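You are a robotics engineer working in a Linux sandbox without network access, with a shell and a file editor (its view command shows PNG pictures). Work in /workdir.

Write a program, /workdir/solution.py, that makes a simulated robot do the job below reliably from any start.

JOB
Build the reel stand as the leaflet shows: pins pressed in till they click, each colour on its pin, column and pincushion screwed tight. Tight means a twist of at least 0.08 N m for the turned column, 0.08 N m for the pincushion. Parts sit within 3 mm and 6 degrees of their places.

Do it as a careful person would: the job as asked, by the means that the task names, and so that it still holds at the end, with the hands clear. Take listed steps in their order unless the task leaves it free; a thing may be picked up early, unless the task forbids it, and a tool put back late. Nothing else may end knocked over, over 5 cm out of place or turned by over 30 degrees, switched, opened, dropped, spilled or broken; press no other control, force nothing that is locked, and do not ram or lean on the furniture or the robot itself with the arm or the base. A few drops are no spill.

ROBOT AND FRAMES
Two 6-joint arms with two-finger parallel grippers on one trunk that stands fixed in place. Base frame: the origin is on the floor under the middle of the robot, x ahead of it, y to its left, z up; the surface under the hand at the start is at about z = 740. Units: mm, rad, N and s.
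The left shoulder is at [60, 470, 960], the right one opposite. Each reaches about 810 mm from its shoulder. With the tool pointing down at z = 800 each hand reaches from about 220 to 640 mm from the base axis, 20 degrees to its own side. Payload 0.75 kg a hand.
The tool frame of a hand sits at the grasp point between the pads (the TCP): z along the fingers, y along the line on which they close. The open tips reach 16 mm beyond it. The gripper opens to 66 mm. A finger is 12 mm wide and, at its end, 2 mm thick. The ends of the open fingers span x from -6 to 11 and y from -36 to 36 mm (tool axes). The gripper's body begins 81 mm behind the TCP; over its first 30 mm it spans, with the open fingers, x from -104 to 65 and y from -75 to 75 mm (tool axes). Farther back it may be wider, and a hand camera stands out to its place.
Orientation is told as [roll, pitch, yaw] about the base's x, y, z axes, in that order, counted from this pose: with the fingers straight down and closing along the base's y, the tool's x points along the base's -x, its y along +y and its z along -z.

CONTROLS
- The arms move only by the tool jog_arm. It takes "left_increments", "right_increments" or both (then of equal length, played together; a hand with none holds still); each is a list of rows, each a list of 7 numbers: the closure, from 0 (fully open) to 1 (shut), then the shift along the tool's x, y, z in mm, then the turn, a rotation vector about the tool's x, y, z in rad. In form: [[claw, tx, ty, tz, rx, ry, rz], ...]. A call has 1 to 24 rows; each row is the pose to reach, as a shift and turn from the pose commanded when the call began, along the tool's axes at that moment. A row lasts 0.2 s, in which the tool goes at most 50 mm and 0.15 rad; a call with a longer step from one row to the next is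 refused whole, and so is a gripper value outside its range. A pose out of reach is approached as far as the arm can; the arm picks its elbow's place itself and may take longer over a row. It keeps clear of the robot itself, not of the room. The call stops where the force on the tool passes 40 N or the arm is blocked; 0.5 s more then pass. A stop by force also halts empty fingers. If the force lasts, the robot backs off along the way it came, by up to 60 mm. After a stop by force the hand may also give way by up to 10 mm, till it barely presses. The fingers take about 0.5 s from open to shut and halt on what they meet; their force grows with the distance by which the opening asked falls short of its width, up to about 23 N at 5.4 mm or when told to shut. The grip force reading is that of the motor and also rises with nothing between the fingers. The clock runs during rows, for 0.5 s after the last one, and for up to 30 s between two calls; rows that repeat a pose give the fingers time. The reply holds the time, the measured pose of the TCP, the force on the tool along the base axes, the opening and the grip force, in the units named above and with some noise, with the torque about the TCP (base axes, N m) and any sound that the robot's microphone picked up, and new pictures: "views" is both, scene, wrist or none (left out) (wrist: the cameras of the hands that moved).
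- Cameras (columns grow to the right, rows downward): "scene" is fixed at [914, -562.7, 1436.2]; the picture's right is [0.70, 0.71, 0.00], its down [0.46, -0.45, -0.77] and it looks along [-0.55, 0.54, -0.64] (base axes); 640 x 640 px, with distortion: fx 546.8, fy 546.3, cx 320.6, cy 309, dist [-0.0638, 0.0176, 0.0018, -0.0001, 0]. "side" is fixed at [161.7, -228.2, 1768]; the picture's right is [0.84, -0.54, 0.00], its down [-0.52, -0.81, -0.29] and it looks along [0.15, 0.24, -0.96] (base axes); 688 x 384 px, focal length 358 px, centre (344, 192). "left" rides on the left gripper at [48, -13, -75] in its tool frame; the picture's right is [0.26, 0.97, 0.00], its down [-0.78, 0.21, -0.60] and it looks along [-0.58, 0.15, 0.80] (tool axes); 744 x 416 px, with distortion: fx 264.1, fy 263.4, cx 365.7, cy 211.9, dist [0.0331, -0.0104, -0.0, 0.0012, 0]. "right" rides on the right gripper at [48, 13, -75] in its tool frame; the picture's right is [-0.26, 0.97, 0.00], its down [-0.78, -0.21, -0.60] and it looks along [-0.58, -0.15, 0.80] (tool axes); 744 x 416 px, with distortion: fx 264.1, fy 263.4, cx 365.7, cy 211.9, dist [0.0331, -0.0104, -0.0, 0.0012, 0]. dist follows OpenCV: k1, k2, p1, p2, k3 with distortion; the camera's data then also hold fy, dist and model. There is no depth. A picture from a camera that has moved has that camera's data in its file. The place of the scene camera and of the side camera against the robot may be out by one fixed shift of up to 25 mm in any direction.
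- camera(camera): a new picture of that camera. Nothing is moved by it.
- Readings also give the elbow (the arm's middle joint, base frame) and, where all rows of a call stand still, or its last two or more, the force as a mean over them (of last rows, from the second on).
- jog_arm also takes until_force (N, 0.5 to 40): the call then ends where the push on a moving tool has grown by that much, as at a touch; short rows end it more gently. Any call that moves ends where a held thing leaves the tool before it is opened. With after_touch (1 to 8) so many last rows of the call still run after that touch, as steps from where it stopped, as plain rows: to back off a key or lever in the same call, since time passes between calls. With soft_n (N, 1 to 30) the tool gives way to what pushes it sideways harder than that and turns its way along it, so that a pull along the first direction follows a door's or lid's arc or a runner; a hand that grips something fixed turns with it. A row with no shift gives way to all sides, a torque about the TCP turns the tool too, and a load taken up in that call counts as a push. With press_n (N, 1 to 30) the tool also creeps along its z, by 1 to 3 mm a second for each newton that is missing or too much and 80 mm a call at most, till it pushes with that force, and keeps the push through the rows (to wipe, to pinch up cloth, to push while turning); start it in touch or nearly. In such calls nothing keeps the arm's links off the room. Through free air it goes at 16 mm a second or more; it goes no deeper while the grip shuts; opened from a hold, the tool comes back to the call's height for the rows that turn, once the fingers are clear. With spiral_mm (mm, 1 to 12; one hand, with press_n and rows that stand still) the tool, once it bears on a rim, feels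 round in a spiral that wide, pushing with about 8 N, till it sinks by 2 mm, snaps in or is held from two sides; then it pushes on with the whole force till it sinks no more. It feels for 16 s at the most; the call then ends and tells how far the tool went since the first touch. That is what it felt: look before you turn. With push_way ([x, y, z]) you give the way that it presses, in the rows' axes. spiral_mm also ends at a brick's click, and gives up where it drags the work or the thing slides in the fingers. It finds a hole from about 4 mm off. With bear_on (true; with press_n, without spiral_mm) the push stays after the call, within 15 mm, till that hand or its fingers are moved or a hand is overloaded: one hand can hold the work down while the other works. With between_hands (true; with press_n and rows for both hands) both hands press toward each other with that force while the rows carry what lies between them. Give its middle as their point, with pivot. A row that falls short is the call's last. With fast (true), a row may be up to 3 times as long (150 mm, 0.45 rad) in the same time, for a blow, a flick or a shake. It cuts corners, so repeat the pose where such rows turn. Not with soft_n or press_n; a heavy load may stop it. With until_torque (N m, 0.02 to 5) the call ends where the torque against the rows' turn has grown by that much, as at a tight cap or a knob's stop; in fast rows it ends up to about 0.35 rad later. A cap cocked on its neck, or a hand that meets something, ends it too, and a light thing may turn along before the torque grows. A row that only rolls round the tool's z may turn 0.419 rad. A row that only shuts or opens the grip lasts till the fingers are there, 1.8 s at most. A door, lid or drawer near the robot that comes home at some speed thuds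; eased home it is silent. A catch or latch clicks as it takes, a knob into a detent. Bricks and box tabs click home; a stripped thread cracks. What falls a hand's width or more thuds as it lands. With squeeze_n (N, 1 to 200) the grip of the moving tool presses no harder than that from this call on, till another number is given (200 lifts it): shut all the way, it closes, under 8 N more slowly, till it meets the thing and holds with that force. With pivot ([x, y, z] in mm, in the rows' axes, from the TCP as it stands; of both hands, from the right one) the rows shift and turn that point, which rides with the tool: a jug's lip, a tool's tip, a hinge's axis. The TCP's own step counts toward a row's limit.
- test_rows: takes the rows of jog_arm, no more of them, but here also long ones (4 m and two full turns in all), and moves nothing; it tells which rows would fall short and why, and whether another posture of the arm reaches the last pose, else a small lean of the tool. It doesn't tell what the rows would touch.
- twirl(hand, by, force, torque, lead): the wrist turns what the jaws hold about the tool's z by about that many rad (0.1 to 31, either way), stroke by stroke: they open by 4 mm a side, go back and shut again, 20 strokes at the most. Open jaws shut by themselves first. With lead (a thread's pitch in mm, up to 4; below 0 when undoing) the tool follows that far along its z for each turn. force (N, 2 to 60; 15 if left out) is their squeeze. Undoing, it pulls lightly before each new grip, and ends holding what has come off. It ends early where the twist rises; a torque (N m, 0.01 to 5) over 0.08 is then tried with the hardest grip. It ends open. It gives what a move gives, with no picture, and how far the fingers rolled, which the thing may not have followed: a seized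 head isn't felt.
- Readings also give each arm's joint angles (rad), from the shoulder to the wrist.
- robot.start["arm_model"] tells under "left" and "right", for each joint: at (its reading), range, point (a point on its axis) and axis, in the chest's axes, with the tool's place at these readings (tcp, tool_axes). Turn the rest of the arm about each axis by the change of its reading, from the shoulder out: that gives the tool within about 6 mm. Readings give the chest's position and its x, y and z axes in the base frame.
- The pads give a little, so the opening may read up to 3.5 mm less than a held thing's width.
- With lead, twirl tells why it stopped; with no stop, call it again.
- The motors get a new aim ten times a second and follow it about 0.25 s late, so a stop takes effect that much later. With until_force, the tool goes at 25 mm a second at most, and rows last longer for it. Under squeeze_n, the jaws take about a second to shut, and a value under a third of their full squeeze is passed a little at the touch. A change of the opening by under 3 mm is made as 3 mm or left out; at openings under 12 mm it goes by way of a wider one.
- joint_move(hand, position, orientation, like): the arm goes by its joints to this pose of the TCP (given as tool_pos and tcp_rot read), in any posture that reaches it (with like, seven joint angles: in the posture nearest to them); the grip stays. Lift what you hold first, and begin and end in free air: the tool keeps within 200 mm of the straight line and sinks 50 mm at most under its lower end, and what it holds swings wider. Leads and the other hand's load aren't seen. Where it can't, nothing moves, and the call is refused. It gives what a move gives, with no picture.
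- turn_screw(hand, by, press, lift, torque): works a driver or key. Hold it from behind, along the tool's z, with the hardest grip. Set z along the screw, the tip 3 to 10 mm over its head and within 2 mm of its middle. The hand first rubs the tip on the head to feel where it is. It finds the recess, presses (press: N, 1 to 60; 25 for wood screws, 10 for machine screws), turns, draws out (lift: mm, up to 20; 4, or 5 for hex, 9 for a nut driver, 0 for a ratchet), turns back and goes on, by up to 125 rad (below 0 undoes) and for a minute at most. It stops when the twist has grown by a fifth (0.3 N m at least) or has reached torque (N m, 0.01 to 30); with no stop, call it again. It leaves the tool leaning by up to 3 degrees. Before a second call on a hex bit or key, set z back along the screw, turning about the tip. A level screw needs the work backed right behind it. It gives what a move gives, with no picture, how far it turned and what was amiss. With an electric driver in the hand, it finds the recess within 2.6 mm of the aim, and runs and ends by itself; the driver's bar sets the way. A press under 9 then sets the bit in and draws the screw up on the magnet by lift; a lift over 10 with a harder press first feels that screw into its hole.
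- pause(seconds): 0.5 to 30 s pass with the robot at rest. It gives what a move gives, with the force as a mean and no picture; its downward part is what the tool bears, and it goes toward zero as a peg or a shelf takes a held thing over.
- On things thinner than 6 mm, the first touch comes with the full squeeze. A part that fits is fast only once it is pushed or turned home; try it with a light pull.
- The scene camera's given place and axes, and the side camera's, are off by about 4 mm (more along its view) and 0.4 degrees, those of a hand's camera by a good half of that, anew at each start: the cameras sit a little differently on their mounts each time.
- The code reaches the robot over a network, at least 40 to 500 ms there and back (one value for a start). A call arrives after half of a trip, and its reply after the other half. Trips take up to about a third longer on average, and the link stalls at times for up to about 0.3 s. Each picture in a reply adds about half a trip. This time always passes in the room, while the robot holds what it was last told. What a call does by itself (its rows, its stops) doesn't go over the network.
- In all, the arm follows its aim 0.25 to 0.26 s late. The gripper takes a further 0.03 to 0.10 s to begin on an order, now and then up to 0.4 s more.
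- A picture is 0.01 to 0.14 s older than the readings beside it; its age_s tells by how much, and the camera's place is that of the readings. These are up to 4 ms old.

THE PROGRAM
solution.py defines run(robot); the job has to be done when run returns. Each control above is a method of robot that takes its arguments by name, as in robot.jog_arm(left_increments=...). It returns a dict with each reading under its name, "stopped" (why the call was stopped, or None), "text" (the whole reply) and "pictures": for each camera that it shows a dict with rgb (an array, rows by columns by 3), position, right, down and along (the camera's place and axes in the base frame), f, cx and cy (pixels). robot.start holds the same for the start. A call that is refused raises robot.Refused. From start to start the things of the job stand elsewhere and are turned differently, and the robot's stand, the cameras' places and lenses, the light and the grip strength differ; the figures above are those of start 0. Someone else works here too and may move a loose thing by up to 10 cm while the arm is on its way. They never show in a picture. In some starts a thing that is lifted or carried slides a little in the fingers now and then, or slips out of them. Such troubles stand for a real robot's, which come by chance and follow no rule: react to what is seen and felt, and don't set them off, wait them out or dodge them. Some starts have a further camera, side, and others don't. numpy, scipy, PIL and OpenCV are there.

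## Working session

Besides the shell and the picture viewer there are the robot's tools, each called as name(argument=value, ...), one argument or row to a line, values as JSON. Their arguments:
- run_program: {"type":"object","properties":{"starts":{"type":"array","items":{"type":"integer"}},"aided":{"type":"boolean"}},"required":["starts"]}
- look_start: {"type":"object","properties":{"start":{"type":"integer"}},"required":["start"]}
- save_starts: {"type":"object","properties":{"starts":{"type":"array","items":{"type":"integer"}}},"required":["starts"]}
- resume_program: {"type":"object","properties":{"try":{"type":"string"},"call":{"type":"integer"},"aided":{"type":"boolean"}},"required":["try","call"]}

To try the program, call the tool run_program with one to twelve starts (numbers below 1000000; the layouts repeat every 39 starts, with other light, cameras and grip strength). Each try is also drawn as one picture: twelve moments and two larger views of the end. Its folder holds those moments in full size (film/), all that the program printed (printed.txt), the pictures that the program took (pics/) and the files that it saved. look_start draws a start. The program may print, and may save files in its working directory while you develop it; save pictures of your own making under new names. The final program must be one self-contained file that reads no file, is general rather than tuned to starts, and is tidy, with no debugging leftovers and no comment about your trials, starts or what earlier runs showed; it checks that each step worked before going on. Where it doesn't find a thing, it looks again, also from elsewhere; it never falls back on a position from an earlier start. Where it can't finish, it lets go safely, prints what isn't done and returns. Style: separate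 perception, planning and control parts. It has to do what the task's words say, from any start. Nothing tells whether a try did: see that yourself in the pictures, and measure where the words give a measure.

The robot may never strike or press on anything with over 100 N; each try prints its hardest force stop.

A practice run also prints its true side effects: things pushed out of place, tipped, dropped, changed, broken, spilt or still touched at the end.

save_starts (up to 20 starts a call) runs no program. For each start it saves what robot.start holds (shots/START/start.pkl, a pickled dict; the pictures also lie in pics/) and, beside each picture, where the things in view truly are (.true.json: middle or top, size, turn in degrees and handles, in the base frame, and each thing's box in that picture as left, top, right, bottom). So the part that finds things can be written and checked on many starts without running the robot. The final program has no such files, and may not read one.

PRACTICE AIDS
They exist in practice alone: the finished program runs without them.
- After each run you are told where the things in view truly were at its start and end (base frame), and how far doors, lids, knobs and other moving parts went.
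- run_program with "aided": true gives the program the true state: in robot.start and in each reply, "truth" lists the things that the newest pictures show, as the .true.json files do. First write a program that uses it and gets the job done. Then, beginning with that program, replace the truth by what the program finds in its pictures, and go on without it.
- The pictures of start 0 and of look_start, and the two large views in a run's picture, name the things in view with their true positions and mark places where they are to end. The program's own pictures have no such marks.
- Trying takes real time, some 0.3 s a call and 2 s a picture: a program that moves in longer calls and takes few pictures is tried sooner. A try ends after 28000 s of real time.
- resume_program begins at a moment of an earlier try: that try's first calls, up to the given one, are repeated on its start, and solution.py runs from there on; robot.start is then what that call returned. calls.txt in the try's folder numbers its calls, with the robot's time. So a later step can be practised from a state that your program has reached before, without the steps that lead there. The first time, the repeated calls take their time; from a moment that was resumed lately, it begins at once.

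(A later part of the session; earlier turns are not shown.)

```bash
cd /workdir; cat src/f_job.py
```

```text
# ====================================================================================== THE JOB

TRIES_AT_A_HOLE, TRIES_AT_A_STEP = 8, 8
TIGHT = .17                     # N m: the twist that is asked for, on top of the joints' own friction
SCREW_GRIP = 700.               # N mm: squeeze times width, so that the pads slip before a thread strips
ANY_SQUEEZE = 200.
SLIP_PER_SQUEEZE = .67          # how hard a held pin can be pushed, for each newton of the grip
NOTCH = 2.5                     # the opening at which a pin's top does not pass between the fingertips


class Handler:
    """Finds, picks up and puts down the parts.

    places tells where those sit that are not simply loose, and done holds the names of the finished steps.
    """

    def __init__(self, robot):
        self.robot, self.scene = robot, Scene()
        self.places, self.brought, self.done = {}, set(), set()
        self.arms, self.busy, self.fixed_camera, self.pictures, self.eyes = [], None, None, [], []
        self.lay_out()

    def lay_out(self):
        """The pins' holders, and the places that the leaflet gives the pins and the other parts."""
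        scene, base, tier = self.scene, self.scene.base, self.scene.tier
        self.holders = [Place(scene.board, shift(*at), HOLDER_TOP, 1.1) for at in HOLDERS]
        self.sockets = {colour: Place(base, shift(*socket_at(corner), PIN_SEAT), BOSS_TOP - PIN_SEAT, 1.,
                                      name=f'pin for the {colour} reel') for colour, corner in LARGE_REELS.items()}
        rod, pin_top = scene.column.height - SHOULDER_OF_COLUMN, PIN_SEAT + scene.pins[0].height
        self.goals = {
            scene.column: Place(base, shift(z=COLUMN_SEAT), STUD_TOP - COLUMN_SEAT, 1.2, screwed=True),
            tier: Place(base, shift(z=TIER_SEAT), rod, 1.5),
            scene.thimble: Place(tier, shift(*peg_at(THIMBLE_CORNER), TIER_TOP + 1), WOODEN_PEG_TOP - TIER_TOP, 2.),
            scene.cushion: Place(base, shift(z=TIER_SEAT + HUB_TOP), rod - HUB_TOP, 1.5, screwed=True)}
        for colour, corner in LARGE_REELS.items():
            seat = shift(*socket_at(corner), BOSS_TOP)
            self.goals[scene.reels[colour]] = Place(base, seat, pin_top - BOSS_TOP, 2., slides=3.2)
        for colour, corner in SMALL_REELS.items():
            seat = shift(*peg_at(corner), TIER_TOP)
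            self.goals[scene.reels[colour]] = Place(tier, seat, BRASS_PEG_TOP - TIER_TOP, 2., slides=7.5)

    # ----- keeping track

    def empty_holes(self):
        return [place for place in [*self.holders, *self.sockets.values()] if place not in self.places.values()]

    def note_in(self, part, place):
        self.places[part] = place
        if place.holder is not self.scene.board:
            self.scene.holders[part] = place.holder

    def note_out(self, part):
        self.scene.holders.pop(part, None)
        self.done.discard(part.name)
        if part in self.places:
            self.done.discard(self.places.pop(part).name)

    def lose(self, part):
        part.hint, part.T = part.T, None
        self.note_out(part)

    def hear(self, sound, where):
        """A socket takes its pin with a snap and lets go of it with a pop."""
        socket = min(self.sockets.values(), key=lambda socket: norm(socket.T[:3, 3] - where))
        if sound == 'pop':
            self.done.discard(socket.name)
        else:
            self.done.add(socket.name)

    # ----- moving about

    def obstacles(self, *but):
        missing = [part for part in self.scene.parts if part.T is None and part.hint is not None]
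        return np.vstack([surface(self.scene.known(*but))] + [carry(part.hint, part.skin) for part in missing])

    def travel(self, arm, q, opening=None, look=True):
        """Takes the arm to a posture, once the other one is out of the way."""
        if self.busy is not arm:
            self.park()
        self.busy = arm
        if not np.isfinite(q).all():
            raise Trouble(f'the {arm.name} arm cannot reach there')
        load = arm.load and envelope(arm.load, arm.in_hand)
        corners = plan_path(arm, q, max(arm.opening, opening or 0), self.obstacles(arm.load), load)
        if opening is not None:
            arm.claw = 1 - opening / FULL_OPENING
        arm.travel(corners, look)

    def travel_to(self, arm, tool, opening=None):
        self.travel(arm, arm.calibration.joints(tool), opening)

    def park(self):
        if self.busy:
            self.travel(self.busy, self.busy.parked, look=False)
        self.busy = None

    # ----- finding the parts

    def overview(self):
        return Picture(self.robot.camera(camera='scene')['pictures']['scene'])

    def find_stand(self):
        """Finds the mat with the stand's base, measures the hand cameras' mounts and parks the arms."""
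        picture = self.overview()
        board, quality = find_board(picture, self.scene.known())
        if quality < .25:
            raise Trouble('the mat is not to be made out')
        self.fixed_camera = picture.T
        self.arms = self.arms or [Arm(self.robot, name, board, self.hear) for name in ('left', 'right')]
        for arm in self.arms:
            picture = Picture(self.robot.start['pictures'][arm.name])
            arm.calibration.mount, _ = measure_mount(picture, arm.calibration.mount, arm.opening)
            arm.set_posture(arm.parked)

    def view(self, target, distance, arms=None, avoid=()):
        """Takes a picture of the target with the hand that does it most easily."""
        plans = [(*plan_view(arm, np.array(target, float), distance, self.obstacles(), avoid), arm)
                 for arm in arms or self.arms]
        cost, q, arm = min(plans, key=lambda plan: plan[0] + .7 * (plan[2] is not self.busy))
        if np.isfinite(cost):
            self.travel(arm, q, FULL_OPENING)
            self.pictures.append(self.scene.see(arm)[0])

    def survey(self):
        """Looks all over the mat with the fixed camera and with both hands, from new places each time."""
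        self.park()
        self.pictures = [self.overview()]
        self.pictures[0].T = self.fixed_camera
        self.pictures[0].balance(self.scene.known())
        for arm in self.arms:
            for x, y, distance in ((-40, 60, 290), (-130, 130, 250), (-130, 310, 250), (20, 260, 270)):
                self.view((x, -arm.side * y, 0), distance, [arm], self.eyes)
        self.eyes = [picture.eye for picture in self.pictures]

    def seats(self, part):
        """The places made for a missing part that it may be in by now, or stuck on."""
        if part.slim or part not in self.brought:
            return self.empty_holes() if part.slim else []
        goal = self.goals[part]
        return [goal] + [goal.stuck_at(T) for T in askew(goal.T, goal.entry) if goal.slides]

    def find(self, part):
        """Searches the pictures at hand for a missing part: in the places made for it, then all over."""
        others, options = self.scene.known(part), []
        for seat in self.seats(part):
            part.T = seat.T
            options.append((agreement(part, self.pictures, others), seat))
        share, seat = max(options, key=lambda option: option[0], default=(0, None))
        if share > .27:
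            part.T = seat.T
            self.note_in(part, seat)
        else:
            share, T = search(part, self.pictures, others)
            part.T, part.hint = T if share > .29 else None, T if share > .12 else part.hint

    def look_round(self, part):
        """Looks for a missing part from several sides of where it is suspected."""
        spot, self.pictures = carry(part.hint, UP * part.height / 2) * (1, 1, .5), []
        for distance in (270, 220, 300):
            if part.T is None:
                self.view(spot, distance, avoid=[picture.eye for picture in self.pictures])
                if len(self.pictures) > 1:
                    self.find(part)

    def locate(self, part):
        """Makes sure that it is known where the part is."""
        if part.T is None and part.hint is not None:
            self.look_round(part)
        if part.T is None:
            self.survey()
            self.find(part)
        if part.T is None:
            raise Trouble(f'the {part.name} is nowhere to be seen')

    def find_parts(self):
        """Finds the leaflet's easel and as many parts as can be seen; the others are looked for in their turn."""
        self.survey()
        self.scene.easel.T = find_easel(self.pictures)
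        for part in self.scene.parts:
            if part.T is None:
                self.find(part)
        for part in self.scene.parts:
            if part.T is None and part.hint is not None:
                self.look_round(part)

    def sight(self, arm, part, cov=None):
        """Measures a part in the hand's newest picture, which it gives. The part is lost if it is not
        where it should be. A pin in a hole can only stand upright there."""
        if part.slim and part in self.places:
            picture, edges_agree = self.scene.see(arm)[0], False
            part.T = self.places[part].T
        else:
            picture, result = self.scene.see(arm, {part: part.cov + spread(.3, .005) if cov is None else cov})
            edges_agree = result.counts[part] < 8 or result.qualities[part] > .25
        share = None if edges_agree else support(picture, part, self.scene.known(part))
        if share is not None and share < .2:
            self.lose(part)
            raise Trouble(f'the {part.name} is not where it was')
        return picture

    # ----- picking up

    def reach_for(self, part, hop):
        """Brings the hand up to the part and measures it; tells whether it lies as was planned for."""
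        self.travel_to(hop.arm, hop.pick @ shift(z=-BACK_OFF), opening_for(part))
        if part in self.places:
            self.sight(hop.arm, part, spread(.3, (.02, .02, .01)) if abs(part.T[2, 2]) > .99 else spread(1.5, .12))
            return True
        picture, others, expected = self.scene.see(hop.arm)[0], self.scene.known(part), part.T
        spot = part.middle * (1, 1, 0)
        witnesses = clearest(self.pictures, part, spot, others) if part.shiny else []
        share, part.T, cov = settle(part, picture, others, spot, witnesses)
        if share < (.12 if part.slim else .27):
            part.T = expected
            self.lose(part)
            raise Trouble(f'the {part.name} is not where it was')
        self.sight(hop.arm, part, cov)
        change = twist_between(hop.seen_at, nearest_equal(part, part.T, hop.seen_at))
        return norm(change[:3]) < 12 and norm(change[3:]) < .25

    @staticmethod
    def close_in(arm, tool_for, measure, tolerance=(1.5, 1., 1.5)):
        """Brings the open fingers round a part. tool_for() gives the pose for that as now believed, and
        measure() takes in a new picture."""
        for _ in range(4):
            tool = tool_for()
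            if (np.abs(carry(inv(arm.tool) @ tool, PAD) - PAD) < tolerance).all():
                break
            arm.approach(tool, -14 * tool[:3, 2], look=True)
            measure()

    @staticmethod
    def grips(arm, part):
        return max(part.grip_width - 7, 2.5) < arm.opening < part.grip_width + 3

    def measure_grip(self, arm, part, reference):
        """The pose in the hand of a part that the fingers have just centred between them."""
        if part.slim:
            self.scene.see(arm)
        held = inv(arm.tool) @ nearest_equal(part, part.T, reference)
        middle = carry(held, UP * part.grip_height) * (1, 0, 1)
        held = pose(aligned(held, unit(held[:3, 2] * (1, 0, 1)))[:3, :3], middle) @ shift(z=-part.grip_height)
        if part.slim:
            return held
        part.T, across = arm.tool @ held, unit(arm.tool[:3, 1] * (1, 1, 0))
        play = spread((.6, .4, .15), (.01, .008, .01), np.c_[np.cross(across, UP), across, UP])
        return inv(self.scene.see(arm, {part: play})[0].fingers.T) @ part.T

    def pick(self, part, hop):
        arm, grip, place = hop.arm, inv(hop.seen_at) @ hop.pick, self.places.get(part)
        self.close_in(arm, lambda: off_the_floor(nearest_equal(part, part.T, hop.seen_at) @ grip, opening_for(part)),
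                      partial(self.sight, arm, part))
        arm.hold(0., look=True, squeeze_n=ANY_SQUEEZE)
        if not self.grips(arm, part):
            self.lose(part)
            raise Trouble(f'the fingers missed the {part.name}')
        self.note_out(part)
        arm.in_hand = self.measure_grip(arm, part, hop.seen_at)
        arm.load, arm.wanted = part, arm.q
        arm.glide(shift(z=place.entry + 3 if place else 6) @ arm.tool, pace=4)
        arm.glide(shift(z=36) @ arm.wanted_tool, look=True)
        self.see_load(arm)

    # ----- putting down

    def see_load(self, arm, swayed=False):
        """Takes in the hand's newest picture, and how the load now sits in the fingers."""
        if not self.grips(arm, arm.load):
            raise Trouble(f'the {arm.load.name} slipped out')
        picture, _ = self.scene.see(arm)
        track_load(picture, self.scene.known(), arm.load, swayed)
        arm.in_hand = inv(picture.fingers.T) @ arm.load.T

    @staticmethod
    def miss(arm, place):
        """How far the load's underside is from its seat."""
        return (arm.tool @ arm.in_hand)[:3, 3] - place.T[:3, 3]

    @staticmethod
    def tool_over(arm, place, offset):
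        """The tool pose, nearest to the present one, that has the load at this offset from its entry."""
        T = shift(*offset + UP * place.entry) @ place.T
        return nearest_equal(arm.load, T, arm.tool @ arm.in_hand) @ inv(arm.in_hand)

    def plan_put(self, arm, place):
        return Station(arm.load, place, [arm], self.obstacles(arm.load), .3, arm.in_hand).check().best()

    def line_up(self, arm, place, offset):
        """Brings the load to just over its place, aside by the offset."""
        for k in range(5):
            arm.approach(self.tool_over(arm, place, offset + 3 * UP), 13 * UP, look=k == 0)
            if k == 0:
                self.see_load(arm)
            if norm((self.miss(arm, place) - offset)[:2]) < .55 * place.capture ** .7 * max(1, k - 1):
                break

    def sink(self, arm, place):
        """Lowers the load till something bears it, or till it can slide down the rest of the way; gives
        how far from its seat it then is. Once it has entered, a little rubbing does not stop it."""
        while True:
            before = self.miss(arm, place)
            free_run = 4 < before[2] < place.entry - 4.5 and not place.screwed and arm.lag < 2
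            step = np.clip(before[2] - 2.5, 3, 9) if free_run else 3
            if place.slides:
                step = np.clip(before[2] - place.entry + place.depth, 1.5, 3)
            borne = arm.lower(step, expected=before[2] < 1.5)
            height = self.miss(arm, place)[2]
            rubs = place.inside < height < place.entry - 2 and arm.lag < 5.5
            if borne and not rubs or height < (place.inside if place.slides else -8):
< truncated lines 310-336 >
...and
        if place.entry:
            part.T = nearest_equal(part, place.T, part.T)
            self.note_in(part, place)

    @staticmethod
    def withdraw(arm, part):
        """Lets go of the part and backs away from it."""
        arm.relax(opening_for(part))
        arm.glide(arm.wanted_tool @ shift(z=-BACK_OFF), look=True)

    def relays(self, part):
        """The places where a part can wait for another grip."""
        return free_spots(part, self.scene.board, self.obstacles(part)) + (self.empty_holes() if part.slim else [])

    def plan(self, part, goal):
        start = self.places.get(part, Place(self.scene.board, part.T))
        relays = [place for place in self.relays(part) if place is not goal]
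        planner = partial(plan_hop, part, start, goal, relays, self.arms, self.obstacles(part))
        hop = planner(leeway=0.)
        return hop if np.isfinite(hop.cost) else planner(leeway=.2)

    def bring(self, part, goal):
        """Takes the part to the goal, by as many hops as it needs, and leaves the fingers shut on it."""
        for _ in range(7):
            hop = self.plan(part, goal)
            if not np.isfinite(hop.cost):
                self.lose(part)
                raise Trouble(f'no grip brings the {part.name} to its place')
            if self.reach_for(part, hop):
                self.pick(part, hop)
                hold = self.put(hop.arm, hop.place)
                self.hand_over(hop.arm, hop.place)
                if hop.place is goal:
                    return hold
                self.withdraw(hop.arm, part)
        raise Trouble(f'the {part.name} does not get to its place')

    def recover(self):
        """After trouble: gets the hand free and empty."""
        arm = self.busy
        part = arm.load
        if part and not self.grips(arm, part):
            part.T, arm.load = arm.tool @ arm.in_hand, None
            self.lose(part)
        if not arm.load:
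            arm.relax(min(arm.opening + 2 * FINGER_GAP, FULL_OPENING) if arm.claw > .9 else None)
            arm.retreat(-BACK_OFF * arm.tool[:3, 2])
            return
        arm.retreat(50 * UP)
        for place in sorted(self.relays(part), key=lambda place: norm(place.T[:3, 3] - arm.tool[:3, 3])):
            if np.isfinite(self.plan_put(arm, place).cost):
                self.put(arm, place)
                self.hand_over(arm, place)
                self.withdraw(arm, part)
                return
        self.set_down()

    def set_down(self):
        """The last resort: lowers the load where it is till something bears it, and lets go."""
        arm = self.busy
        while not arm.lower(6):
            pass
        part, arm.load = arm.load, None
        part.T = arm.tool @ arm.in_hand
        self.lose(part)
        self.withdraw(arm, part)


class Builder(Handler):
    """Does the leaflet's steps and checks each of them."""
    tier_tolerance = .03

    def set_in(self, part, goal):
        """Puts a part in its place, lets go and looks whether it sits there."""
        self.locate(part)
        if self.places.get(part) is goal:
            return
        arm = self.bring(part, goal).arm
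        if goal.slides:
            arm.hold(opening_for(part))
        self.withdraw(arm, part)
        picture, _ = self.scene.see(arm)
        if not part.slim and is_perched(picture, self.scene.known(), part, goal.entry):
            self.note_in(part, goal.stuck_at(part.T))
            raise Trouble(f'the {part.name} has not gone down')
        self.sight(arm, part, spread((.2, .2, .5), (.005, .005, .02)))

    def come_over(self, pin, covers, opening, sideways):
        """Brings a hand over a pin, or what sticks out of its covers, and looks at it. Gives the arm, and
        a function for its tool pose with the fingertips at a height over the upright pin's top."""
        socket = self.places[pin]
        hold = plan_press(carry(socket.T, UP * pin.height), self.arms, self.obstacles(pin, *covers), opening, sideways)

        def over(height):
            return pose(hold.tool[:3, :3], carry(socket.T, UP * (pin.height + height))) @ shift(*-FINGERTIPS)

        self.travel_to(hold.arm, over(HEADROOM), opening)
        picture = self.scene.see(hold.arm)[0] if covers else self.sight(hold.arm, pin)
        if not covers and any(arm.troubled for arm in self.arms):
            find_lean(picture, self.scene.known() + [picture.fingers], pin)
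        return hold.arm, over

    def push_down(self, arm, socket, most):
        """Pushes harder and harder till the socket clicks; tells whether the hand kept its footing."""
        for force in np.arange(10, most, 3):
            if socket.name not in self.done and arm.lag > -5:
                arm.push(-UP * force)
        return arm.lag > -5

    def push_in_grip(self, pin, socket, covers):
        """Takes a pin near its top, sets it upright, and pushes it down as hard as the grip allows."""
        arm, over = self.come_over(pin, covers, opening_for(pin), sideways=False)
        lean, along = carry(pin.T - socket.T, UP * pin.height), np.cross(arm.tool[:3, 1], UP)
        pin.T = socket.T
        self.close_in(arm, partial(over, -3 if covers else -12), partial(self.scene.see, arm))
        arm.hold(0., squeeze_n=ANY_SQUEEZE)
        if self.grips(arm, pin):
            arm.wanted = arm.calibration.joints(shift(*-.8 * along * (along @ lean)) @ arm.tool)
            self.push_down(arm, socket, SLIP_PER_SQUEEZE * arm.squeeze)
        arm.relax(opening_for(pin))
        arm.glide(over(HEADROOM))

    def push_on_top(self, pin, socket, covers):
        """Presses a pin down with the fingertips; tells whether they stayed on it. They are parted a
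        little and lean only sideways, so that the pin's top lodges between them instead of skidding off."""
        arm, over = self.come_over(pin, covers, NOTCH, sideways=True)

        def gap():
            return (arm.tool - over(0))[:3, 3]

        for _ in range(6):
            arm.approach(over(4), 13 * UP)
            if norm(gap()[:2]) < 1:
                while not arm.lower(3, expected=gap()[2] < 2) and gap()[2] > -4:
                    pass
                if abs(gap() @ arm.tool[:3, 1]) < 1.8 and gap()[2] > -4:
                    break
        arm.wanted = arm.q
        bore_it = gap()[2] > -4 and self.push_down(arm, socket, 30)
        arm.relax(opening_for(pin))
        arm.glide(over(HEADROOM))
        return bore_it

    def fit_pin(self, colour):
        """Sets a pin in the socket for this colour and presses it home, also anew under its reel."""
        socket, reel = self.sockets[colour], self.scene.reels[colour]
        for pin in self.scene.pins:
            self.locate(pin)
        if socket in self.empty_holes():
            spare = [pin for pin in self.scene.pins if self.places.get(pin) not in self.sockets.values()]
            self.set_in(min(spare, key=lambda pin: self.plan(pin, socket).cost), socket)
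        pin, covers = next(pin for pin, place in self.places.items() if place is socket), [reel] * (reel in self.places)
        if socket.name not in self.done:
            self.push_in_grip(pin, socket, covers)
        firm = socket.name not in self.done and self.push_on_top(pin, socket, covers)
        if socket.name not in self.done and not (covers and firm):
            raise Trouble('the pin did not click')

    @staticmethod
    def stroke(arm, axis, arc):
        """Turns what the fingers hold clockwise, by arc or till it resists; gives how far that was."""
        start, arm.wanted, pieces = arm.tool, arm.q, int(arc / .8) + 1
        for piece in range(pieces):
            angles = (piece + eased(9)) * arc / pieces
            arm.follow(arm.around(axis, start, -angles, -1 - THREAD_PITCH * angles / (2 * np.pi)))
            if arm.twist > TIGHT:
                break
        return angles[-1]

    def take_hold(self, part, screwed=False):
        """Brings a hand up to a part on the stand's axis, to turn it there; gives the hold and the grip."""
        now = Place(self.scene.base, inv(self.scene.base.T) @ part.T, screwed=screwed)
        hold = Station(part, now, self.arms, self.obstacles(part)).check().best()
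        if not np.isfinite(hold.cost):
            raise Trouble(f'no hand can turn the {part.name}')
        self.travel_to(hold.arm, hold.tool @ shift(z=-BACK_OFF), opening_for(part))
        return hold, inv(now.T) @ hold.tool

    def grip_to_turn(self, arm, part, tool_for, measure):
        self.close_in(arm, tool_for, measure, (2.5, 2, 3))
        arm.hold(0., look=part.keyed, squeeze_n=SCREW_GRIP / part.grip_width)
        if not self.grips(arm, part):
            raise Trouble(f'the fingers missed the {part.name}')

    def screw_on(self, part, goal):
        """Sets a part on its thread and turns it, stroke by stroke, till it is down and tight."""
        self.locate(part)
        if self.places.get(part) is not goal:
            hold = self.bring(part, goal)
            self.stroke(hold.arm, goal.T[:3, 3], hold.arc)
            part.T = shift(z=THREAD_LENGTH) @ goal.T
            self.withdraw(hold.arm, part)

        def note_height(change=0.):
            part.T = shift(z=np.clip((part.T - goal.T)[2, 3] + change, 0, THREAD_LENGTH + 1)) @ goal.T

        def measure(play=.4):
            self.sight(arm, part, spread((.1, .1, play), .002))
            note_height()

        note_height()
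        (_, arm, _, arc), grip = self.take_hold(part, screwed=True)
        measure(1.)
        turned = tight = 0
        while tight < 2 and turned < 2 * np.pi * (THREAD_LENGTH + 1.5) / THREAD_PITCH:
            self.grip_to_turn(arm, part, lambda: part.T @ grip, measure)
            angle = self.stroke(arm, goal.T[:3, 3], arc)
            turned, resists = turned + angle, arm.twist > TIGHT
            note_height(0 if resists else -THREAD_PITCH * angle / (2 * np.pi))
            arm.relax(opening_for(part))
            angles = angle * (eased(int(angle / .11) + 4) - 1)
            arm.follow(arm.around(goal.T[:3, 3], part.T @ grip, angles, 0 * angles), look=True)
            measure()
            tight = tight + 1 if resists and (part.T - goal.T)[2, 3] < 2 else 0
        self.withdraw(arm, part)
        if tight < 2:
            raise Trouble(f'the {part.name} does not get tight')

    def square_tier(self):
        """Turns the tier on the column till its pegs stand as the leaflet shows, making up for what the
        last turn fell short by. The more tries that takes, the more of the allowed error is put up with."""
        scene, tier, shortfall = self.scene, self.scene.tier, 0.
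        for _ in range(4):
            if abs(scene.tier_turn) < self.tier_tolerance:
                return
            self.tier_tolerance = min(self.tier_tolerance + .005, .07)
            (_, arm, _, _), grip = self.take_hold(tier)
            scene.see(arm)
            self.grip_to_turn(arm, tier, lambda: tier.T @ grip, partial(scene.see, arm))
            scene.see(arm)
            start, arm.wanted, angles = arm.tool, arm.q, eased(7) * np.clip(-scene.tier_turn - shortfall, -.5, .5)
            arm.follow(arm.around(tier.T[:3, 3], start, angles, 0 * angles))
            scene.turn_tier(scene.tier_turn + twist_between(start, arm.tool)[5])
            self.withdraw(arm, tier)
            scene.see(arm)
            shortfall = shortfall + .8 * scene.tier_turn if abs(scene.tier_turn) < .15 else 0.
        if abs(scene.tier_turn) > self.tier_tolerance:
            raise Trouble('the upper tier does not stay at its turn')

    def inspect(self, parts):
        """Looks at the stand from several sides, to see that these parts still sit in their places."""
        self.pictures = []
        for _ in range(3):
            self.view(np.mean([part.middle for part in parts], axis=0), 240,
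                      avoid=[picture.eye for picture in self.pictures])
        for part in parts:
            shares = [support(picture, part, self.scene.known(part)) for picture in self.pictures]
            if np.mean([share for share in shares if share is not None] or [1]) < (.1 if part.shiny else .23):
                self.lose(part)
                raise Trouble(f'the {part.name} has left its place')

    def steps(self):
        """What there is to do, by name and in the leaflet's order; of like steps, the farthest come first."""
        scene, goals = self.scene, self.goals
        large, small = (sorted(plan, key=lambda colour: (-plan[colour][0], plan[colour][1]))
                        for plan in (LARGE_REELS, SMALL_REELS))
        lower, upper = [scene.reels[colour] for colour in large], [scene.reels[c] for c in small] + [scene.thimble]

        def fitting(*parts):
            return {part.name: partial(self.screw_on if goals[part].screwed else self.set_in, part, goals[part])
                    for part in parts}

        return {'finding the stand': self.find_stand, 'finding the parts': self.find_parts,
                **{self.sockets[colour].name: partial(self.fit_pin, colour) for colour in large},
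                **fitting(scene.column, *lower), 'check of the large reels': partial(self.inspect, lower),
                **fitting(scene.tier), 'turn of the bare tier': self.square_tier,
                **fitting(*upper), 'check of the loaded tier': partial(self.inspect, upper),
                'turn of the loaded tier': self.square_tier,
                **fitting(scene.cushion), 'check of the whole': partial(self.inspect, lower + upper)}

    def undone(self):
        return [name for name in self.steps() if name not in self.done]

    def attempt(self, name, step, troubled):
        """Does a step, after trouble with the hand freed first; tells whether it worked."""
        try:
            if troubled and self.busy:
                self.recover()
            step()
        except (Trouble, ValueError) as trouble:
            print(f'{name}: {trouble}')
            if self.busy:
                self.busy.troubled.append(self.busy.q)
            return False
        self.done.add(name)
        for arm in self.arms:
            arm.troubled = []
        return True

    def build(self):
        """Always takes the first step that is not done, till none is left or one keeps failing. Then
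        takes the hands away."""
        tries, worked = Counter(), True
        while self.undone() and tries[self.undone()[0]] < TRIES_AT_A_STEP:
            name = self.undone()[0]
            tries[name] += 1
            worked = self.attempt(name, self.steps()[name], not worked)
        for _ in range(3):
            worked = self.attempt('taking the hands away', self.park, not worked)
            if worked:
                return
        if self.busy.load:
            self.attempt('letting go', self.set_down, False)


def run(robot):
    builder = Builder(robot)
    builder.build()
    print('Not done: ' + ', '.join(builder.undone()) if builder.undone() else 'The reel stand is built.')
```

```bash
cd /workdir; sed -n 305,340p src/f_job.py; cat src/d_planning.py
```

```text
                step = np.clip(before[2] - place.entry + place.depth, 1.5, 3)
            borne = arm.lower(step, expected=before[2] < 1.5)
            height = self.miss(arm, place)[2]
            rubs = place.inside < height < place.entry - 2 and arm.lag < 5.5
            if borne and not rubs or height < (place.inside if place.slides else -8):
                return np.r_[before[:2], height]

    def put(self, arm, place):
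        """Brings the load to its place and feels it into it; gives how it is then held."""
        hold, groping, drift = self.plan_put(arm, place), Groping(place.capture), np.zeros(3)
        if not np.isfinite(hold.cost):
            raise Trouble(f'the {arm.load.name} cannot be put there as it is held')
        self.travel_to(arm, shift(z=place.depth + HEADROOM) @ hold.tool)
        self.see_load(arm)
        if place is self.goals.get(arm.load):
            self.brought.add(arm.load)
        for _ in range(TRIES_AT_A_HOLE):
            offset = groping.next
            self.line_up(arm, place, offset - drift)
            miss = self.sink(arm, place)
            if miss[2] < place.inside and norm((miss - offset)[:2]) < 4.5:
                return hold
            groping.failed_at(miss)
            drift = drift + .5 * np.clip(miss - offset, -2, 2) * (1, 1, 0)
            arm.glide(self.tool_over(arm, place, HEADROOM * UP), look=True, pace=6)
            self.see_load(arm, swayed=True)
        raise Trouble(f'the {arm.load.name} does not go in')

    def hand_over(self, arm, place):
        """Notes that the load now belongs to its place, whatever the fingers do."""
        part, arm.load = arm.load, None
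        part.T = arm.tool @ arm.in_hand
        if place.entry:
            part.T = nearest_equal(part, place.T, part.T)
            self.note_in(part, place)

# ===================================================================================== PLANNING

PITCHES, AZIMUTHS = np.radians(np.arange(-90, 91, 5)), np.arange(24) * np.pi / 12
FINGER_GAP = 7.         # between each open finger and the part
BACK_OFF = 45.          # the hand comes in along its fingers from this far
HEADROOM = 16.          # a carried part stops this far over what it goes on or in
CRUISE = 44.            # paths keep above this height, in case a loose part has been moved
HOP_COST = 2.           # against the cost of awkward postures and tight places
FINGERTIPS = np.array([4.8, 0., 16.])

# One arm takes a part that it sees at seen_at with its tool at pick, and brings it to the place.
Hop = namedtuple('Hop', 'cost arm seen_at pick place')
# An arm holds a part with its tool at this pose; if it is screwed, it can turn it clockwise by arc.
Hold = namedtuple('Hold', 'cost arm tool arc')


class Place:
    """Where a part can go: at the pose local on the body holder. It enters by entry mm, and finds its
    way in from capture mm aside. There it may be screwed, or it slides down to its seat by itself once it
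    has entered by so many mm. The hand takes it in by depth, and it is in from the height inside on."""

    def __init__(self, holder, local, entry=0., capture=3., screwed=False, slides=0., name=None):
        self.holder, self.local, self.entry, self.capture = holder, local, entry, capture
        self.screwed, self.slides, self.name, self.depth = screwed, slides, name, slides or entry
        self.inside = entry - .8 * slides if slides else THREAD_LENGTH + 3 if screwed else 4.5

    @property
    def T(self):
        return self.holder.T @ self.local

    @property
    def let_go(self):
        """The part's pose when the hand lets go of it."""
        return shift(z=self.entry - self.depth) @ self.T

    def stuck_at(self, T):
        """The place of a part that has got stuck at the pose T on its way in."""
        return Place(self.holder, inv(self.holder.T) @ T, self.entry)


def strain(q, leeway=0.):
    """How awkward the postures are; infinite for those that the arm cannot or should not take."""
    waist, shoulder, elbow, forearm, pitch, roll = np.moveaxis(q, -1, 0)
    outward = norm(UPPER_ARM) * np.sin(shoulder + ELBOW_STRAIGHT) + FOREARM * np.sin(shoulder + elbow)
    slack = np.stack([(elbow - .5) / .45, (2.45 - elbow) / .3, (1.18 - shoulder) / .1, (pitch - .4) / .3,
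                      (2.1 - pitch) / .2, (1.7 - abs(forearm)) / .6, (2.85 - abs(roll)) / .5,
                      (outward * np.cos(waist) - 70) / 40], -1)
    cost = (np.maximum(1 - slack, 0) ** 2).sum(-1) + .03 * roll ** 2 + .15 * forearm ** 2
    return np.where((slack > -leeway).all(-1), cost, np.inf)


def misgiving(arm, q):
    """What the postures cost for being like those in which this arm has just had trouble."""
    return sum(1.5 * np.exp(-(norm(np.nan_to_num(q) - troubled) / .4) ** 2) for troubled in arm.troubled)


def platform_gap(arm, q):
    """How far the open hand stays from the robot's own platform, both as the arm reads and truly."""
    points = np.vstack([carry(forward(q + offsets)[0], OPEN_HAND) for offsets in (0, arm.calibration.offsets)])
    return (points[:, ::2] - PLATFORM_EDGE).max(1).min()


def tool_poses(point):
    """Tool poses, by pitch and azimuth, that have this point of the tool at the origin. A pitch above
    zero leans the fingers along the azimuth and takes the camera down."""
    return np.array([[spin(azimuth) @ pose(rot((0, -pitch, 0)) @ DOWN) @ shift(*-point) for azimuth in AZIMUTHS]
                     for pitch in PITCHES])


PINCHES = tool_poses(PAD)


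def opening_for(part):
    return min(part.grip_width + 2 * FINGER_GAP, FULL_OPENING)


def aligned(T, axis):
    """T swung about its origin till its z lies along the axis."""
    return pose(swing(T[:3, 2], axis) @ T[:3, :3], T[:3, 3])


def nearest_equal(part, T, reference):
    """Of the poses that look the same as T for this part, the one nearest to the reference."""
    if part.two_way and T[:3, 2] @ reference[:3, 2] < 0:
        T = part.flipped(T)
    return T if part.keyed else pose(aligned(reference, T[:3, 2])[:3, :3], T[:3, 3])


def levelled(part, T):
    """T turned about the part's axis so that its y is level, if that makes no difference to the part."""
    across = np.cross(UP, T[:3, 2])
    if part.keyed or norm(across) < .05:
        return T
    return pose(np.c_[np.cross(unit(across), T[:3, 2]), unit(across), T[:3, 2]], T[:3, 3])


def off_the_floor(tools, opening):
    """The tool poses, raised where the fingertips would touch the mat or the table."""
    tips = np.vstack([np.add(FINGER_TIP[:4], (0, opening / 2, 0)) * (1, side, 1) for side in (1, -1)])
    tips = tips @ np.swapaxes(tools[..., :3, :3], -1, -2) + tools[..., None, :3, 3]
    tools = tools.copy()
    tools[..., 2, 3] += np.maximum((floor_at(tips) + 1.5 - tips[..., 2]).max(-1), 0)
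    return tools


def envelope(part, T):
    """A prism round the part at the pose T."""
    a = np.arange(8) * np.pi / 4
    return Hull(carry(T, [(1.06 * part.radius * np.cos(b), 1.06 * part.radius * np.sin(b), z)
                          for b in a for z in (0, part.height)]))


def clearance(tools, opening, points, load=None):
    """For each tool pose, how far the hand and its load stay from the points and the floor."""
    room = np.empty(len(tools))
    outline = [np.add(hull.corners, (0, opening / 2, 0)) * (1, side, 1) for hull in FINGER for side in (1, -1)]
    outline = np.vstack(outline + ([load.corners] if load else []))
    for i, T in enumerate(tools):
        local = carry(inv(T), points)
        near = local[norm(local) < 190]
        folded = np.c_[near[:, 0], np.abs(near[:, 1]) - opening / 2, near[:, 2]]
        slim, bulky = carry(T, outline), carry(T, PALM_OUTLINE)
        room[i] = np.concatenate(
            [hull.distance(folded) for hull in FINGER] +
            [hull.distance(local[local[:, 2] < -30]) - 4 for hull in PALM] +
            [slim[:, 2] - floor_at(slim) + 4, bulky[:, 2] - floor_at(bulky, 20) - 4] +
            ([load.distance(near)] if load else [])).min()
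    return room


def surface(bodies):
    """Points on all of the bodies that stand out above the mat."""
    return np.vstack([carry(body.T, body.skin) for body in bodies])


class Station:
    """What it costs each arm to hold a part at a place, by pitch and azimuth of the grip; or, for a part
    that is in the hand already, by azimuth alone. With leeway, more awkward grips are put up with."""

    def __init__(self, part, place, arms, points, leeway=0., in_hand=None):
        self.part, self.place, self.arms, self.points, self.leeway = part, place, arms, points, leeway
        if in_hand is None:
            self.tools = off_the_floor(place.let_go @ shift(z=part.grip_height) @ PINCHES, opening_for(part))
        else:
            self.tools = place.let_go @ np.array([[spin(a) for a in ([0] if part.keyed else AZIMUTHS)]]) @ inv(in_hand)
        stages = (self.tools, self.tools @ shift(z=-BACK_OFF), shift(z=place.depth + HEADROOM) @ self.tools)
        camera_side, across, along = np.moveaxis(self.tools[..., 2, :3], -1, 0)
        self.joints = np.array([[arm.calibration.joints(T) for T in stages] for arm in arms])
        self.cost = (strain(self.joints, leeway).max(1) + 1.2 * np.arccos(np.clip(-along, -1, 1)) ** 2 +
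                     20 * across ** 2 + 3 * np.maximum(camera_side + .1, 0) ** 2)
        self.cost[:, np.maximum(np.abs(across) - .4, along + .35) > leeway / 2] = np.inf
        self.arcs, self.checked = np.zeros(self.cost.shape), False

    def check(self):
        """Adds the cost of coming close to things, which takes longer to find."""
        opening, usable, self.checked = opening_for(self.part), np.isfinite(self.cost).any(0), True
        points = np.vstack([self.points[norm(self.points - self.place.T[:3, 3]) < 270],
                            carry(self.place.let_go, self.part.skin)])
        room, least = np.where(usable, np.inf, -1.), 2 - 30 * self.leeway ** 2
        for back in (0, 30):
            usable = room > least
            room[usable] = np.minimum(room[usable], clearance(self.tools[usable] @ shift(z=-back), opening, points))
        self.cost = self.cost + np.where(room > least, np.maximum(1 - (room - 2) / 4.5, 0) ** 2, np.inf)
        for arm, q, cost in zip(self.arms, self.joints[:, 0], self.cost):
            usable = np.isfinite(cost)
            gaps = np.array([platform_gap(arm, posture) for posture in q[usable]])
            cost[usable] += np.where(gaps > -20 * self.leeway, np.maximum(1 - gaps / 10, 0) ** 2, np.inf)
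            cost += misgiving(arm, q)
        if self.place.screwed:
            self.weigh_strokes()
        return self

    def weigh_strokes(self):
        """Lets each grip cost what the best clockwise stroke from it does."""
        q, worst, options = self.joints[:, 0], self.cost, []
        smooth = np.abs(q - np.roll(q, 1, 2)).max(-1) < .7
        for steps in range(1, 17):
            onward = np.where(np.roll(smooth, steps - 1, 2), np.roll(self.cost, steps, 2), np.inf)
            worst = np.maximum(worst, onward)
            options.append(worst + 10 / steps)
        self.cost, self.arcs = np.min(options, axis=0), (np.argmin(options, axis=0) + 1) * AZIMUTHS[1]

    @property
    def holds(self):
        """The least cost for each way of holding the part that makes a difference to it."""
        return self.cost if self.part.keyed else self.cost.min(2, keepdims=True)

    def best(self):
        index = np.unravel_index(self.cost.argmin(), self.cost.shape)
        return Hold(self.cost[index], self.arms[index[0]], self.tools[index[1:]], self.arcs[index])


def plan_hop(part, start, goal, relays, arms, points, leeway):
    """The first hop of the cheapest route for the part to its goal: directly or by way of relays."""
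    ends_up = [part.T, part.flipped(part.T)] if part.two_way else [part.T]
    starts = [Place(start.holder, inv(start.holder.T) @ levelled(part, T), start.entry) for T in ends_up]
    stations = [Station(part, place, arms, points, leeway) for place in [goal] + starts + relays]
    while True:
        holds = np.array([station.holds.ravel() for station in stations])
        hops = np.array([(holds + row).min(1) for row in holds]) + HOP_COST
        to_goal, onward = shortest_path(hops, indices=0, return_predecessors=True)
        route = [1 + to_goal[1:1 + len(starts)].argmin()]
        if not np.isfinite(to_goal[route[0]]):
            return Hop(np.inf, None, None, None, None)
        while route[-1]:
            route.append(onward[route[-1]])
        unchecked = [stations[i] for i in route if not stations[i].checked]
        if not unchecked:
            break
        unchecked[0].check()
    first, second = stations[route[0]], stations[route[1]]
    a, p, z = np.unravel_index((first.holds + second.holds).argmin(), first.holds.shape)
    pick = first.tools[p, z if part.keyed else first.cost[a, p].argmin()]
    return Hop(to_goal[route[0]], arms[a], first.place.T, pick, second.place)


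def free_spots(part, board, points):
    """Places on the mat where the part can be set down with room round it."""
    spots = [np.array([x, y, 0.]) for x in (-175, -140, -100, -20) for y in range(-300, 301, 50)]
    spots = [spot for spot in spots if norm((points - spot)[:, :2]).min() > part.radius + 28
             and spot[0] - part.radius > MAT_X[0] + 5]
    poses = [shift(*spot) @ spin(k * np.pi / 2) for spot in spots for k in range(4 if part.keyed else 1)]
    poses = [] if part.slim else poses
    if abs(part.T[2, 2]) < .5:
        lying = pose(rot((0, np.pi / 2, 0)), (-part.height / 2, 0, part.radius))
        poses += [shift(*spot) @ spin(k * np.pi / 4) @ lying for spot in spots[::3] for k in range(8)]
    return [Place(board, T) for T in poses]


def plan_press(top, arms, points, opening, sideways):
    """The best way to bring the fingertips to the point top from above. Where the hand has to lean, it
    does so sideways (toward one of its fingers) or not, as told."""
    rolls = (-np.pi / 2, np.pi / 2) if sideways else (0.,)
    tools = np.array([shift(*top) @ tool_poses(np.zeros(3)) @ spin(roll) @ shift(*-FINGERTIPS) for roll in rolls])
    tools, options = tools.reshape(-1, 4, 4), []
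    lean = np.arccos(np.clip(-tools[:, 2, 2], -1, 1))
    for arm in arms:
        q = np.array([arm.calibration.joints(shift(z=z) @ tools) for z in (-10, 20)])
        cost = strain(q).max(0) + misgiving(arm, q[0]) + 3 * np.maximum(tools[:, 2, 0], 0)
        cost = cost + np.where(lean < .62, 10 * lean ** 2, np.inf)
        options += [Hold(cost[i], arm, tools[i], 0.) for i in np.flatnonzero(np.isfinite(cost))]
    for hold in sorted(options, key=lambda hold: hold.cost):
        if clearance([shift(z=-6) @ hold.tool], opening, points)[0] > 4:
            return hold
    raise Trouble('no hand can press there')


def plan_view(arm, target, distance, points, avoid=()):
    """The cheapest posture in which the hand's camera sees the target from that far, away from the
    camera places to avoid; as (cost, joints)."""
    mount = arm.calibration.mount
    tools = (shift(*target) @ tool_poses(carry(mount, unit(np.array([0, .12, 1.])) * distance))).reshape(-1, 4, 4)
    cameras, q = tools @ mount, arm.calibration.joints(tools)
    cost = strain(q) + 3 * (np.arccos(-cameras[:, 2, 2]) - .55) ** 2 + np.where(cameras[:, 2, 2] > -.35, np.inf, 0)
    for eye in avoid:
        cost = cost + 2 * np.exp(-(norm(cameras[:, :3, 3] - eye) / (.5 * distance)) ** 2)
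    for i in np.argsort(cost)[:60]:
        if np.isfinite(cost[i]) and min(clearance([tools[i]], FULL_OPENING, points)[0], platform_gap(arm, q[i])) > 25:
            return cost[i], q[i]
    return np.inf, None


def plan_path(arm, end, opening, points, load=None):
    """Postures from the arm's own to end that keep clear of things, with the shoulder raised on the
    way no more than it takes."""
    start, raised, best = arm.q, np.array([0, -1., 0, 0, 0, 0]), (-np.inf, None)
    for a, b in sorted(itertools.product((0, .05, .12, .22, .36, .55), repeat=2), key=lambda ab: sum(ab) + max(ab)):
        corners = [start, start + a * raised, end + b * raised, end]
        path = np.vstack([np.linspace(p, q, int(norm((q - p) * (1, 1, .7, .4, .4, .2)) / .035) + 2)
                          for p, q in zip(corners, corners[1:])])
        tools = np.array([arm.calibration.tool(q) for q in path])
        room, at = clearance(tools, opening, points, load), tools[:, :3, 3]
        needed = np.minimum(room[0] - 2 + .2 * norm(at - at[0]), room[-1] - 2 + .2 * norm(at - at[-1]))
        lowest = (tools[:, 2, :3] @ np.vstack([FINGERTIPS, *([load.corners] if load else [])]).T).min(1) + at[:, 2]
        away = np.minimum(norm((at - at[0])[:, :2]), norm((at - at[-1])[:, :2]))
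        spare = min((room - np.minimum(needed, 16)).min(), np.where(away > 45, lowest - CRUISE - 10, 1).min())
        if spare > best[0]:
            best = spare, corners[1:]
        if spare > 0:
            break
    if best[0] < -8:
        raise Trouble('no free path')
    return best[1]


class Groping:
    """Where to try next for a hole, as an offset from where it is seen, given the tries that failed."""
    CELL = .2

    def __init__(self, capture):
        self.capture, self.offsets = capture, plane(*[np.arange(-30, 31) * self.CELL] * 2, 0)
        self.chance = (1 + (norm(self.offsets) / 1.6) ** 2) ** -2.5

    def failed_at(self, offset):
        self.chance *= 1 - .75 * np.exp(-(norm((self.offsets - offset)[..., :2]) / self.capture) ** 4)

    @property
    def next(self):
        worth = cv2.GaussianBlur(self.chance, (0, 0), .6 * self.capture / self.CELL)
        return self.offsets.reshape(-1, 3)[worth.argmax()]
```

```bash
cd /workdir; cat src/a_basics.py src/e_control.py
```

```text
"""Builds the reel stand with two arms.

The parts of the program: models (shapes of the parts, the hand and the arm), perception (fits the
models to pictures), planning (grips, routes and paths), control (moves the arms) and the job.

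Lengths are in mm. Poses are 4x4 matrices in the board frame: its origin lies on the mat under the
middle of the stand's base, x points away from the robot, y to the robot's left and z up.
"""
import itertools
import re
from collections import Counter, namedtuple
from functools import partial

import cv2
import numpy as np
from numpy.linalg import inv
from scipy.sparse.csgraph import shortest_path
from scipy.spatial import ConvexHull
from scipy.spatial.transform import Rotation

cv2.setNumThreads(1)
UP = np.array([0., 0., 1.])
EYE = np.eye(3)


class Trouble(Exception):
    """A step did not work out."""


def rot(vector):
    return cv2.Rodrigues(np.asarray(vector, float))[0]


def rotvec(R):
    return Rotation.from_matrix(R).as_rotvec()


def norm(v):
    return np.linalg.norm(v, axis=-1)


def unit(v):
    return v / np.maximum(norm(v), 1e-12)[..., None]


def skew(v):
    return np.cross(EYE, v)


def pose(R=EYE, p=(0, 0, 0)):
    T = np.eye(4)
    T[:3, :3], T[:3, 3] = R, p
    return T


def shift(x=0., y=0., z=0.):
    return pose(p=(x, y, z))


def spin(angle):
    return pose(rot(UP * angle))


def carry(T, points):
    return np.asarray(points, float) @ T[:3, :3].T + T[:3, 3]


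def nudge(T, twist):
    """T shifted by twist[:3] and turned about its own origin by twist[3:]."""
    return pose(rot(twist[3:]) @ T[:3, :3], T[:3, 3] + twist[:3])


def twist_between(start, end):
    return np.r_[end[:3, 3] - start[:3, 3], rotvec(end[:3, :3] @ start[:3, :3].T)]


def swing(a, b):
    """The least rotation that takes the unit vector a to b."""
    axis = np.cross(a, b)
    return rot(unit(axis) * np.arctan2(norm(axis), a @ b))


def spread(shifts, turns, axes=EYE, pivot=(0, 0, 0)):
    """Covariance of a twist, from its deviations along and about the axes through a pivot."""
    A = np.block([[axes, skew(np.asarray(pivot, float)) @ axes], [np.zeros((3, 3)), axes]])
    A = A * np.r_[np.broadcast_to(shifts, 3), np.broadcast_to(turns, 3)]
    return A @ A.T


# ====================================================================================== CONTROL

STIFFNESS = 1000 * np.array([60, 250, 200, 45, 75, 7])      # of the joints, N mm to the radian
ROWS_A_CALL, SHIFT_A_ROW, TURN_A_ROW = 24, 28., .11
STILL = np.zeros(6)


def eased(count):
    """Shares of a way, row by row, that begin and end gently."""
    steps = np.minimum(np.minimum(np.arange(count) / 2 + .4, (np.arange(count)[::-1] + .6) ** 1.5 / 5), 1)
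    return np.cumsum(steps) / steps.sum()


def rows_between(a, b):
    """How many rows it takes from one pose to the other at full pace."""
    twist = twist_between(a, b)
    return max(norm(twist[:3]) / SHIFT_A_ROW, norm(twist[3:]) / TURN_A_ROW)


class Arm:
    """Moves one arm so that its soft joints come to rest where they are wanted.

    q is the posture as read, wanted the one last asked for, and aim what the motors are told for it.
    troubled lists the postures in which the present step has gone wrong. The listener is told of each
    catch that is heard, and where the pads then are.
    """

    def __init__(self, robot, name, board, listener):
        self.robot, self.name, self.side, start = robot, name, 1 if name == 'right' else -1, robot.start
        chest = pose(np.transpose(start['chest axes']), start['chest position'])
        self.shoulder = chest @ shift(*start['arm_model'][name]['point'][1])
        self.calibration = Calibration(inv(board) @ self.shoulder, self.side)
        self.parked = inverse(pose(DOWN, (260, 40 * self.side, 40)))
        self.claw, self.load, self.in_hand, self.troubled = 0., None, None, []
        self.trim, self.arrivals, self.listener = np.zeros(6), 0, listener
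        self._read(start)
        self.aim = self.wanted = self.q

    def _read(self, reply):
        R = Rotation.from_euler('xyz', reply[self.name + '_tcp_rot']).as_matrix() @ DOWN
        self.reply, self.opening = reply, reply[self.name + '_opening']
        rough = np.delete(reply[self.name + '_joint angles'], 2) * (self.side, 1, 1, self.side, 1, self.side)
        fine = inverse(inv(self.shoulder) @ pose(R, reply[self.name + '_tool_pos']))
        self.q = fine if np.abs(fine - rough).max() < .02 else rough
        for sound in re.findall('snap|click|pop', str(reply.get('heard'))):
            self.listener(sound, carry(self.tool, PAD))

    @property
    def tool(self):
        return self.calibration.tool(self.q)

    @property
    def wanted_tool(self):
        return self.calibration.tool(self.wanted)

    @property
    def lag(self):
        """How far the pads are above where they are wanted."""
        return (self.tool - self.wanted_tool)[2] @ np.r_[PAD, 1]

    @property
    def squeeze(self):
        return self.reply[self.name + '_grasp_force']

    @property
    def twist(self):
        """The torque, in N m, that resists a clockwise turn about the vertical."""
        return self.reply[self.name + '_ft_torque'][2]

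    def call(self, control, **arguments):
        try:
            self._read(getattr(self.robot, control)(**arguments))
        except self.robot.Refused as refusal:
            raise Trouble(f'the {self.name} arm refused: {refusal}')

    def aim_for(self, q, way=STILL):
        """The aim that brings each joint to rest at q after moving up (1), down (-1) or not at all (0)."""
        reach = norm(forward(q)[0][:2, 3]) / 1000
        sag, friction = [0, .042 * reach, .006, 0, .002, 0], [.004, .024 * reach, .004, .001, .002, .003]
        return q - sag + way * friction + self.trim

    def set_posture(self, q):
        """Goes to q by the robot's own planning, which also tells what pose is commanded."""
        T = self.shoulder @ forward(self.aim_for(q))[0]
        self.call('joint_move', hand=self.name, position=T[:3, 3].tolist(),
                  orientation=Rotation.from_matrix(T[:3, :3] @ DOWN).as_euler('xyz').tolist())
        self.wanted, self.aim = q, self.aim_for(q)

    def send(self, aims, claws=None, look=False, **options):
        """Plays the joint aims, a row each, or more where one is too far from the last."""
        rows, before = [], self.aim
        for aim, claw in zip(aims, [self.claw] * len(aims) if claws is None else claws):
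            count = int(rows_between(forward(before)[0], forward(aim)[0]) / 1.3) + 1
            rows += [(claw, between) for between in np.linspace(before, aim, count + 1)[1:]]
            before = aim
        while rows:
            now, rows = rows[:ROWS_A_CALL], rows[ROWS_A_CALL:]
            steps = [(claw, inv(forward(self.aim)[0]) @ forward(aim)[0]) for claw, aim in now]
            steps = [np.r_[claw, T[:3, 3], rotvec(T[:3, :3])].tolist() for claw, T in steps]
            self.call('jog_arm', **{self.name + '_increments': steps}, views='wrist' if look and not rows else 'none',
                      **options)
            self.claw, self.aim = now[-1]
            if self.reply['stopped'] or 'out of reach' in self.reply['text']:
                self.aim = self.wanted = self.q
                raise Trouble(f'the {self.name} arm was stopped: {self.reply["stopped"] or "out of reach"}')

    def follow(self, path, look=False):
        """Moves through the postures of path, taking up each joint's play before it turns back."""
        path = np.vstack([self.wanted, path])
        ways = np.sign(np.diff(path, axis=0)) * (np.abs(np.diff(path, axis=0)) > 1e-5)
        ways[:, np.ptp(path, axis=0) < 1e-3] = 0
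        self.wanted = path[-1]
        self.send([self.aim_for(q, way) for q, way in zip(path, [ways[0], *ways])], look=look)

    def travel(self, corners, look=False):
        """Moves briskly through the given postures."""
        self.trim, self.arrivals, self.wanted = np.zeros(6), 0, self.q
        corners = [self.q, *corners]
        dense = np.vstack([np.linspace(p, q, 12) for p, q in zip(corners, corners[1:])])
        poses = [forward(q)[0] for q in dense]
        rows = np.r_[0, np.cumsum([rows_between(a, b) + 1e-9 for a, b in zip(poses, poses[1:])])]
        at = eased(int(rows[-1]) + 4) * rows[-1]
        self.follow(np.transpose([np.interp(at, rows, joint) for joint in dense.T]), look)

    def line(self, tool, pace):
        """Postures on the straight line to this tool pose, about pace mm apart."""
        start = self.wanted_tool
        twist = twist_between(start, tool)
        count = int(max(norm(twist[:3]) / pace, norm(twist[3:]) / .06)) + 3
        return self.checked(self.calibration.joints(np.array([nudge(start, share * twist) for share in eased(count)])))

    def around(self, axis, tool, angles, heights):
        """Postures that carry this tool pose round the vertical through the point axis."""
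        path = self.calibration.joints(np.array([shift(*axis + UP * z) @ spin(angle) @ shift(*-axis) @ tool
                                                 for angle, z in zip(angles, heights)]))
        return self.checked(path)

    def checked(self, path):
        if not np.isfinite(path).all() or np.abs(np.diff(np.vstack([self.wanted, path]), axis=0)).max() > .6:
            raise Trouble(f'the {self.name} arm cannot reach there')
        return path

    def glide(self, tool, look=False, pace=10.):
        self.follow(self.line(tool, pace), look)

    def lower(self, step, expected=False):
        """Goes down by step; tells whether the hand then bears on something, which takes less to tell
        where a touch is expected."""
        lag = self.lag
        self.glide(shift(z=-step) @ self.wanted_tool, pace=2.5)
        return self.lag > 5.5 or self.lag - lag > 2 and (expected or self.lag > 2.6)

    def approach(self, tool, back, look=False):
        """Comes slowly to a tool pose in free air, from that pose shifted by back. Every joint arrives
        from the same side each time, so what it misses by is made up for from then on."""
        end, lead_in = self.calibration.joints(tool), self.line(shift(*back) @ tool, 14)
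        way = lead_in[-1] - end
        way = np.where(np.abs(way) < .006, .006, way)
        self.follow(np.vstack([lead_in[:-2], end + np.outer((1, .6, .3, .12, 0), way)]), look)
        self.arrivals += 1
        self.trim = self.trim - np.clip(self.q - end, -.015, .015) * max(1 / (self.arrivals + .3), .3)

    def hold(self, opening=None, look=False, **options):
        """Stays where it is while the fingers go to this opening."""
        claw = self.claw if opening is None else 1 - opening / FULL_OPENING
        self.send([self.aim] * 2, [claw, claw], look, **options)

    def push(self, force, look=False):
        """Stays in the wanted posture while the pads push with this force."""
        torques = self.calibration.jacobian(self.wanted, carry(self.wanted_tool, PAD))[:3].T @ force
        aim = self.aim_for(self.wanted) + torques / STIFFNESS
        self.send([(self.aim + aim) / 2, aim, aim, aim], look=look)

    def relax(self, opening=None):
        """Stops pushing on what the hand touches, then takes the fingers to this opening."""
        self.wanted = self.q
        aim, claw = self.aim_for(self.q), self.claw if opening is None else 1 - opening / FULL_OPENING
        self.send([aim] * 4, [self.claw] * 2 + [claw] * 2)

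    def retreat(self, way):
        """Backs out along the way, as far as the arm reaches, and makes sure of what is commanded."""
        self.wanted = self.q
        for share in (1, .6, .3):
            if np.isfinite(self.calibration.joints(shift(*share * way) @ self.tool)).all():
                self.glide(shift(*share * way) @ self.tool, pace=8)
                break
        self.set_posture(self.wanted)
```

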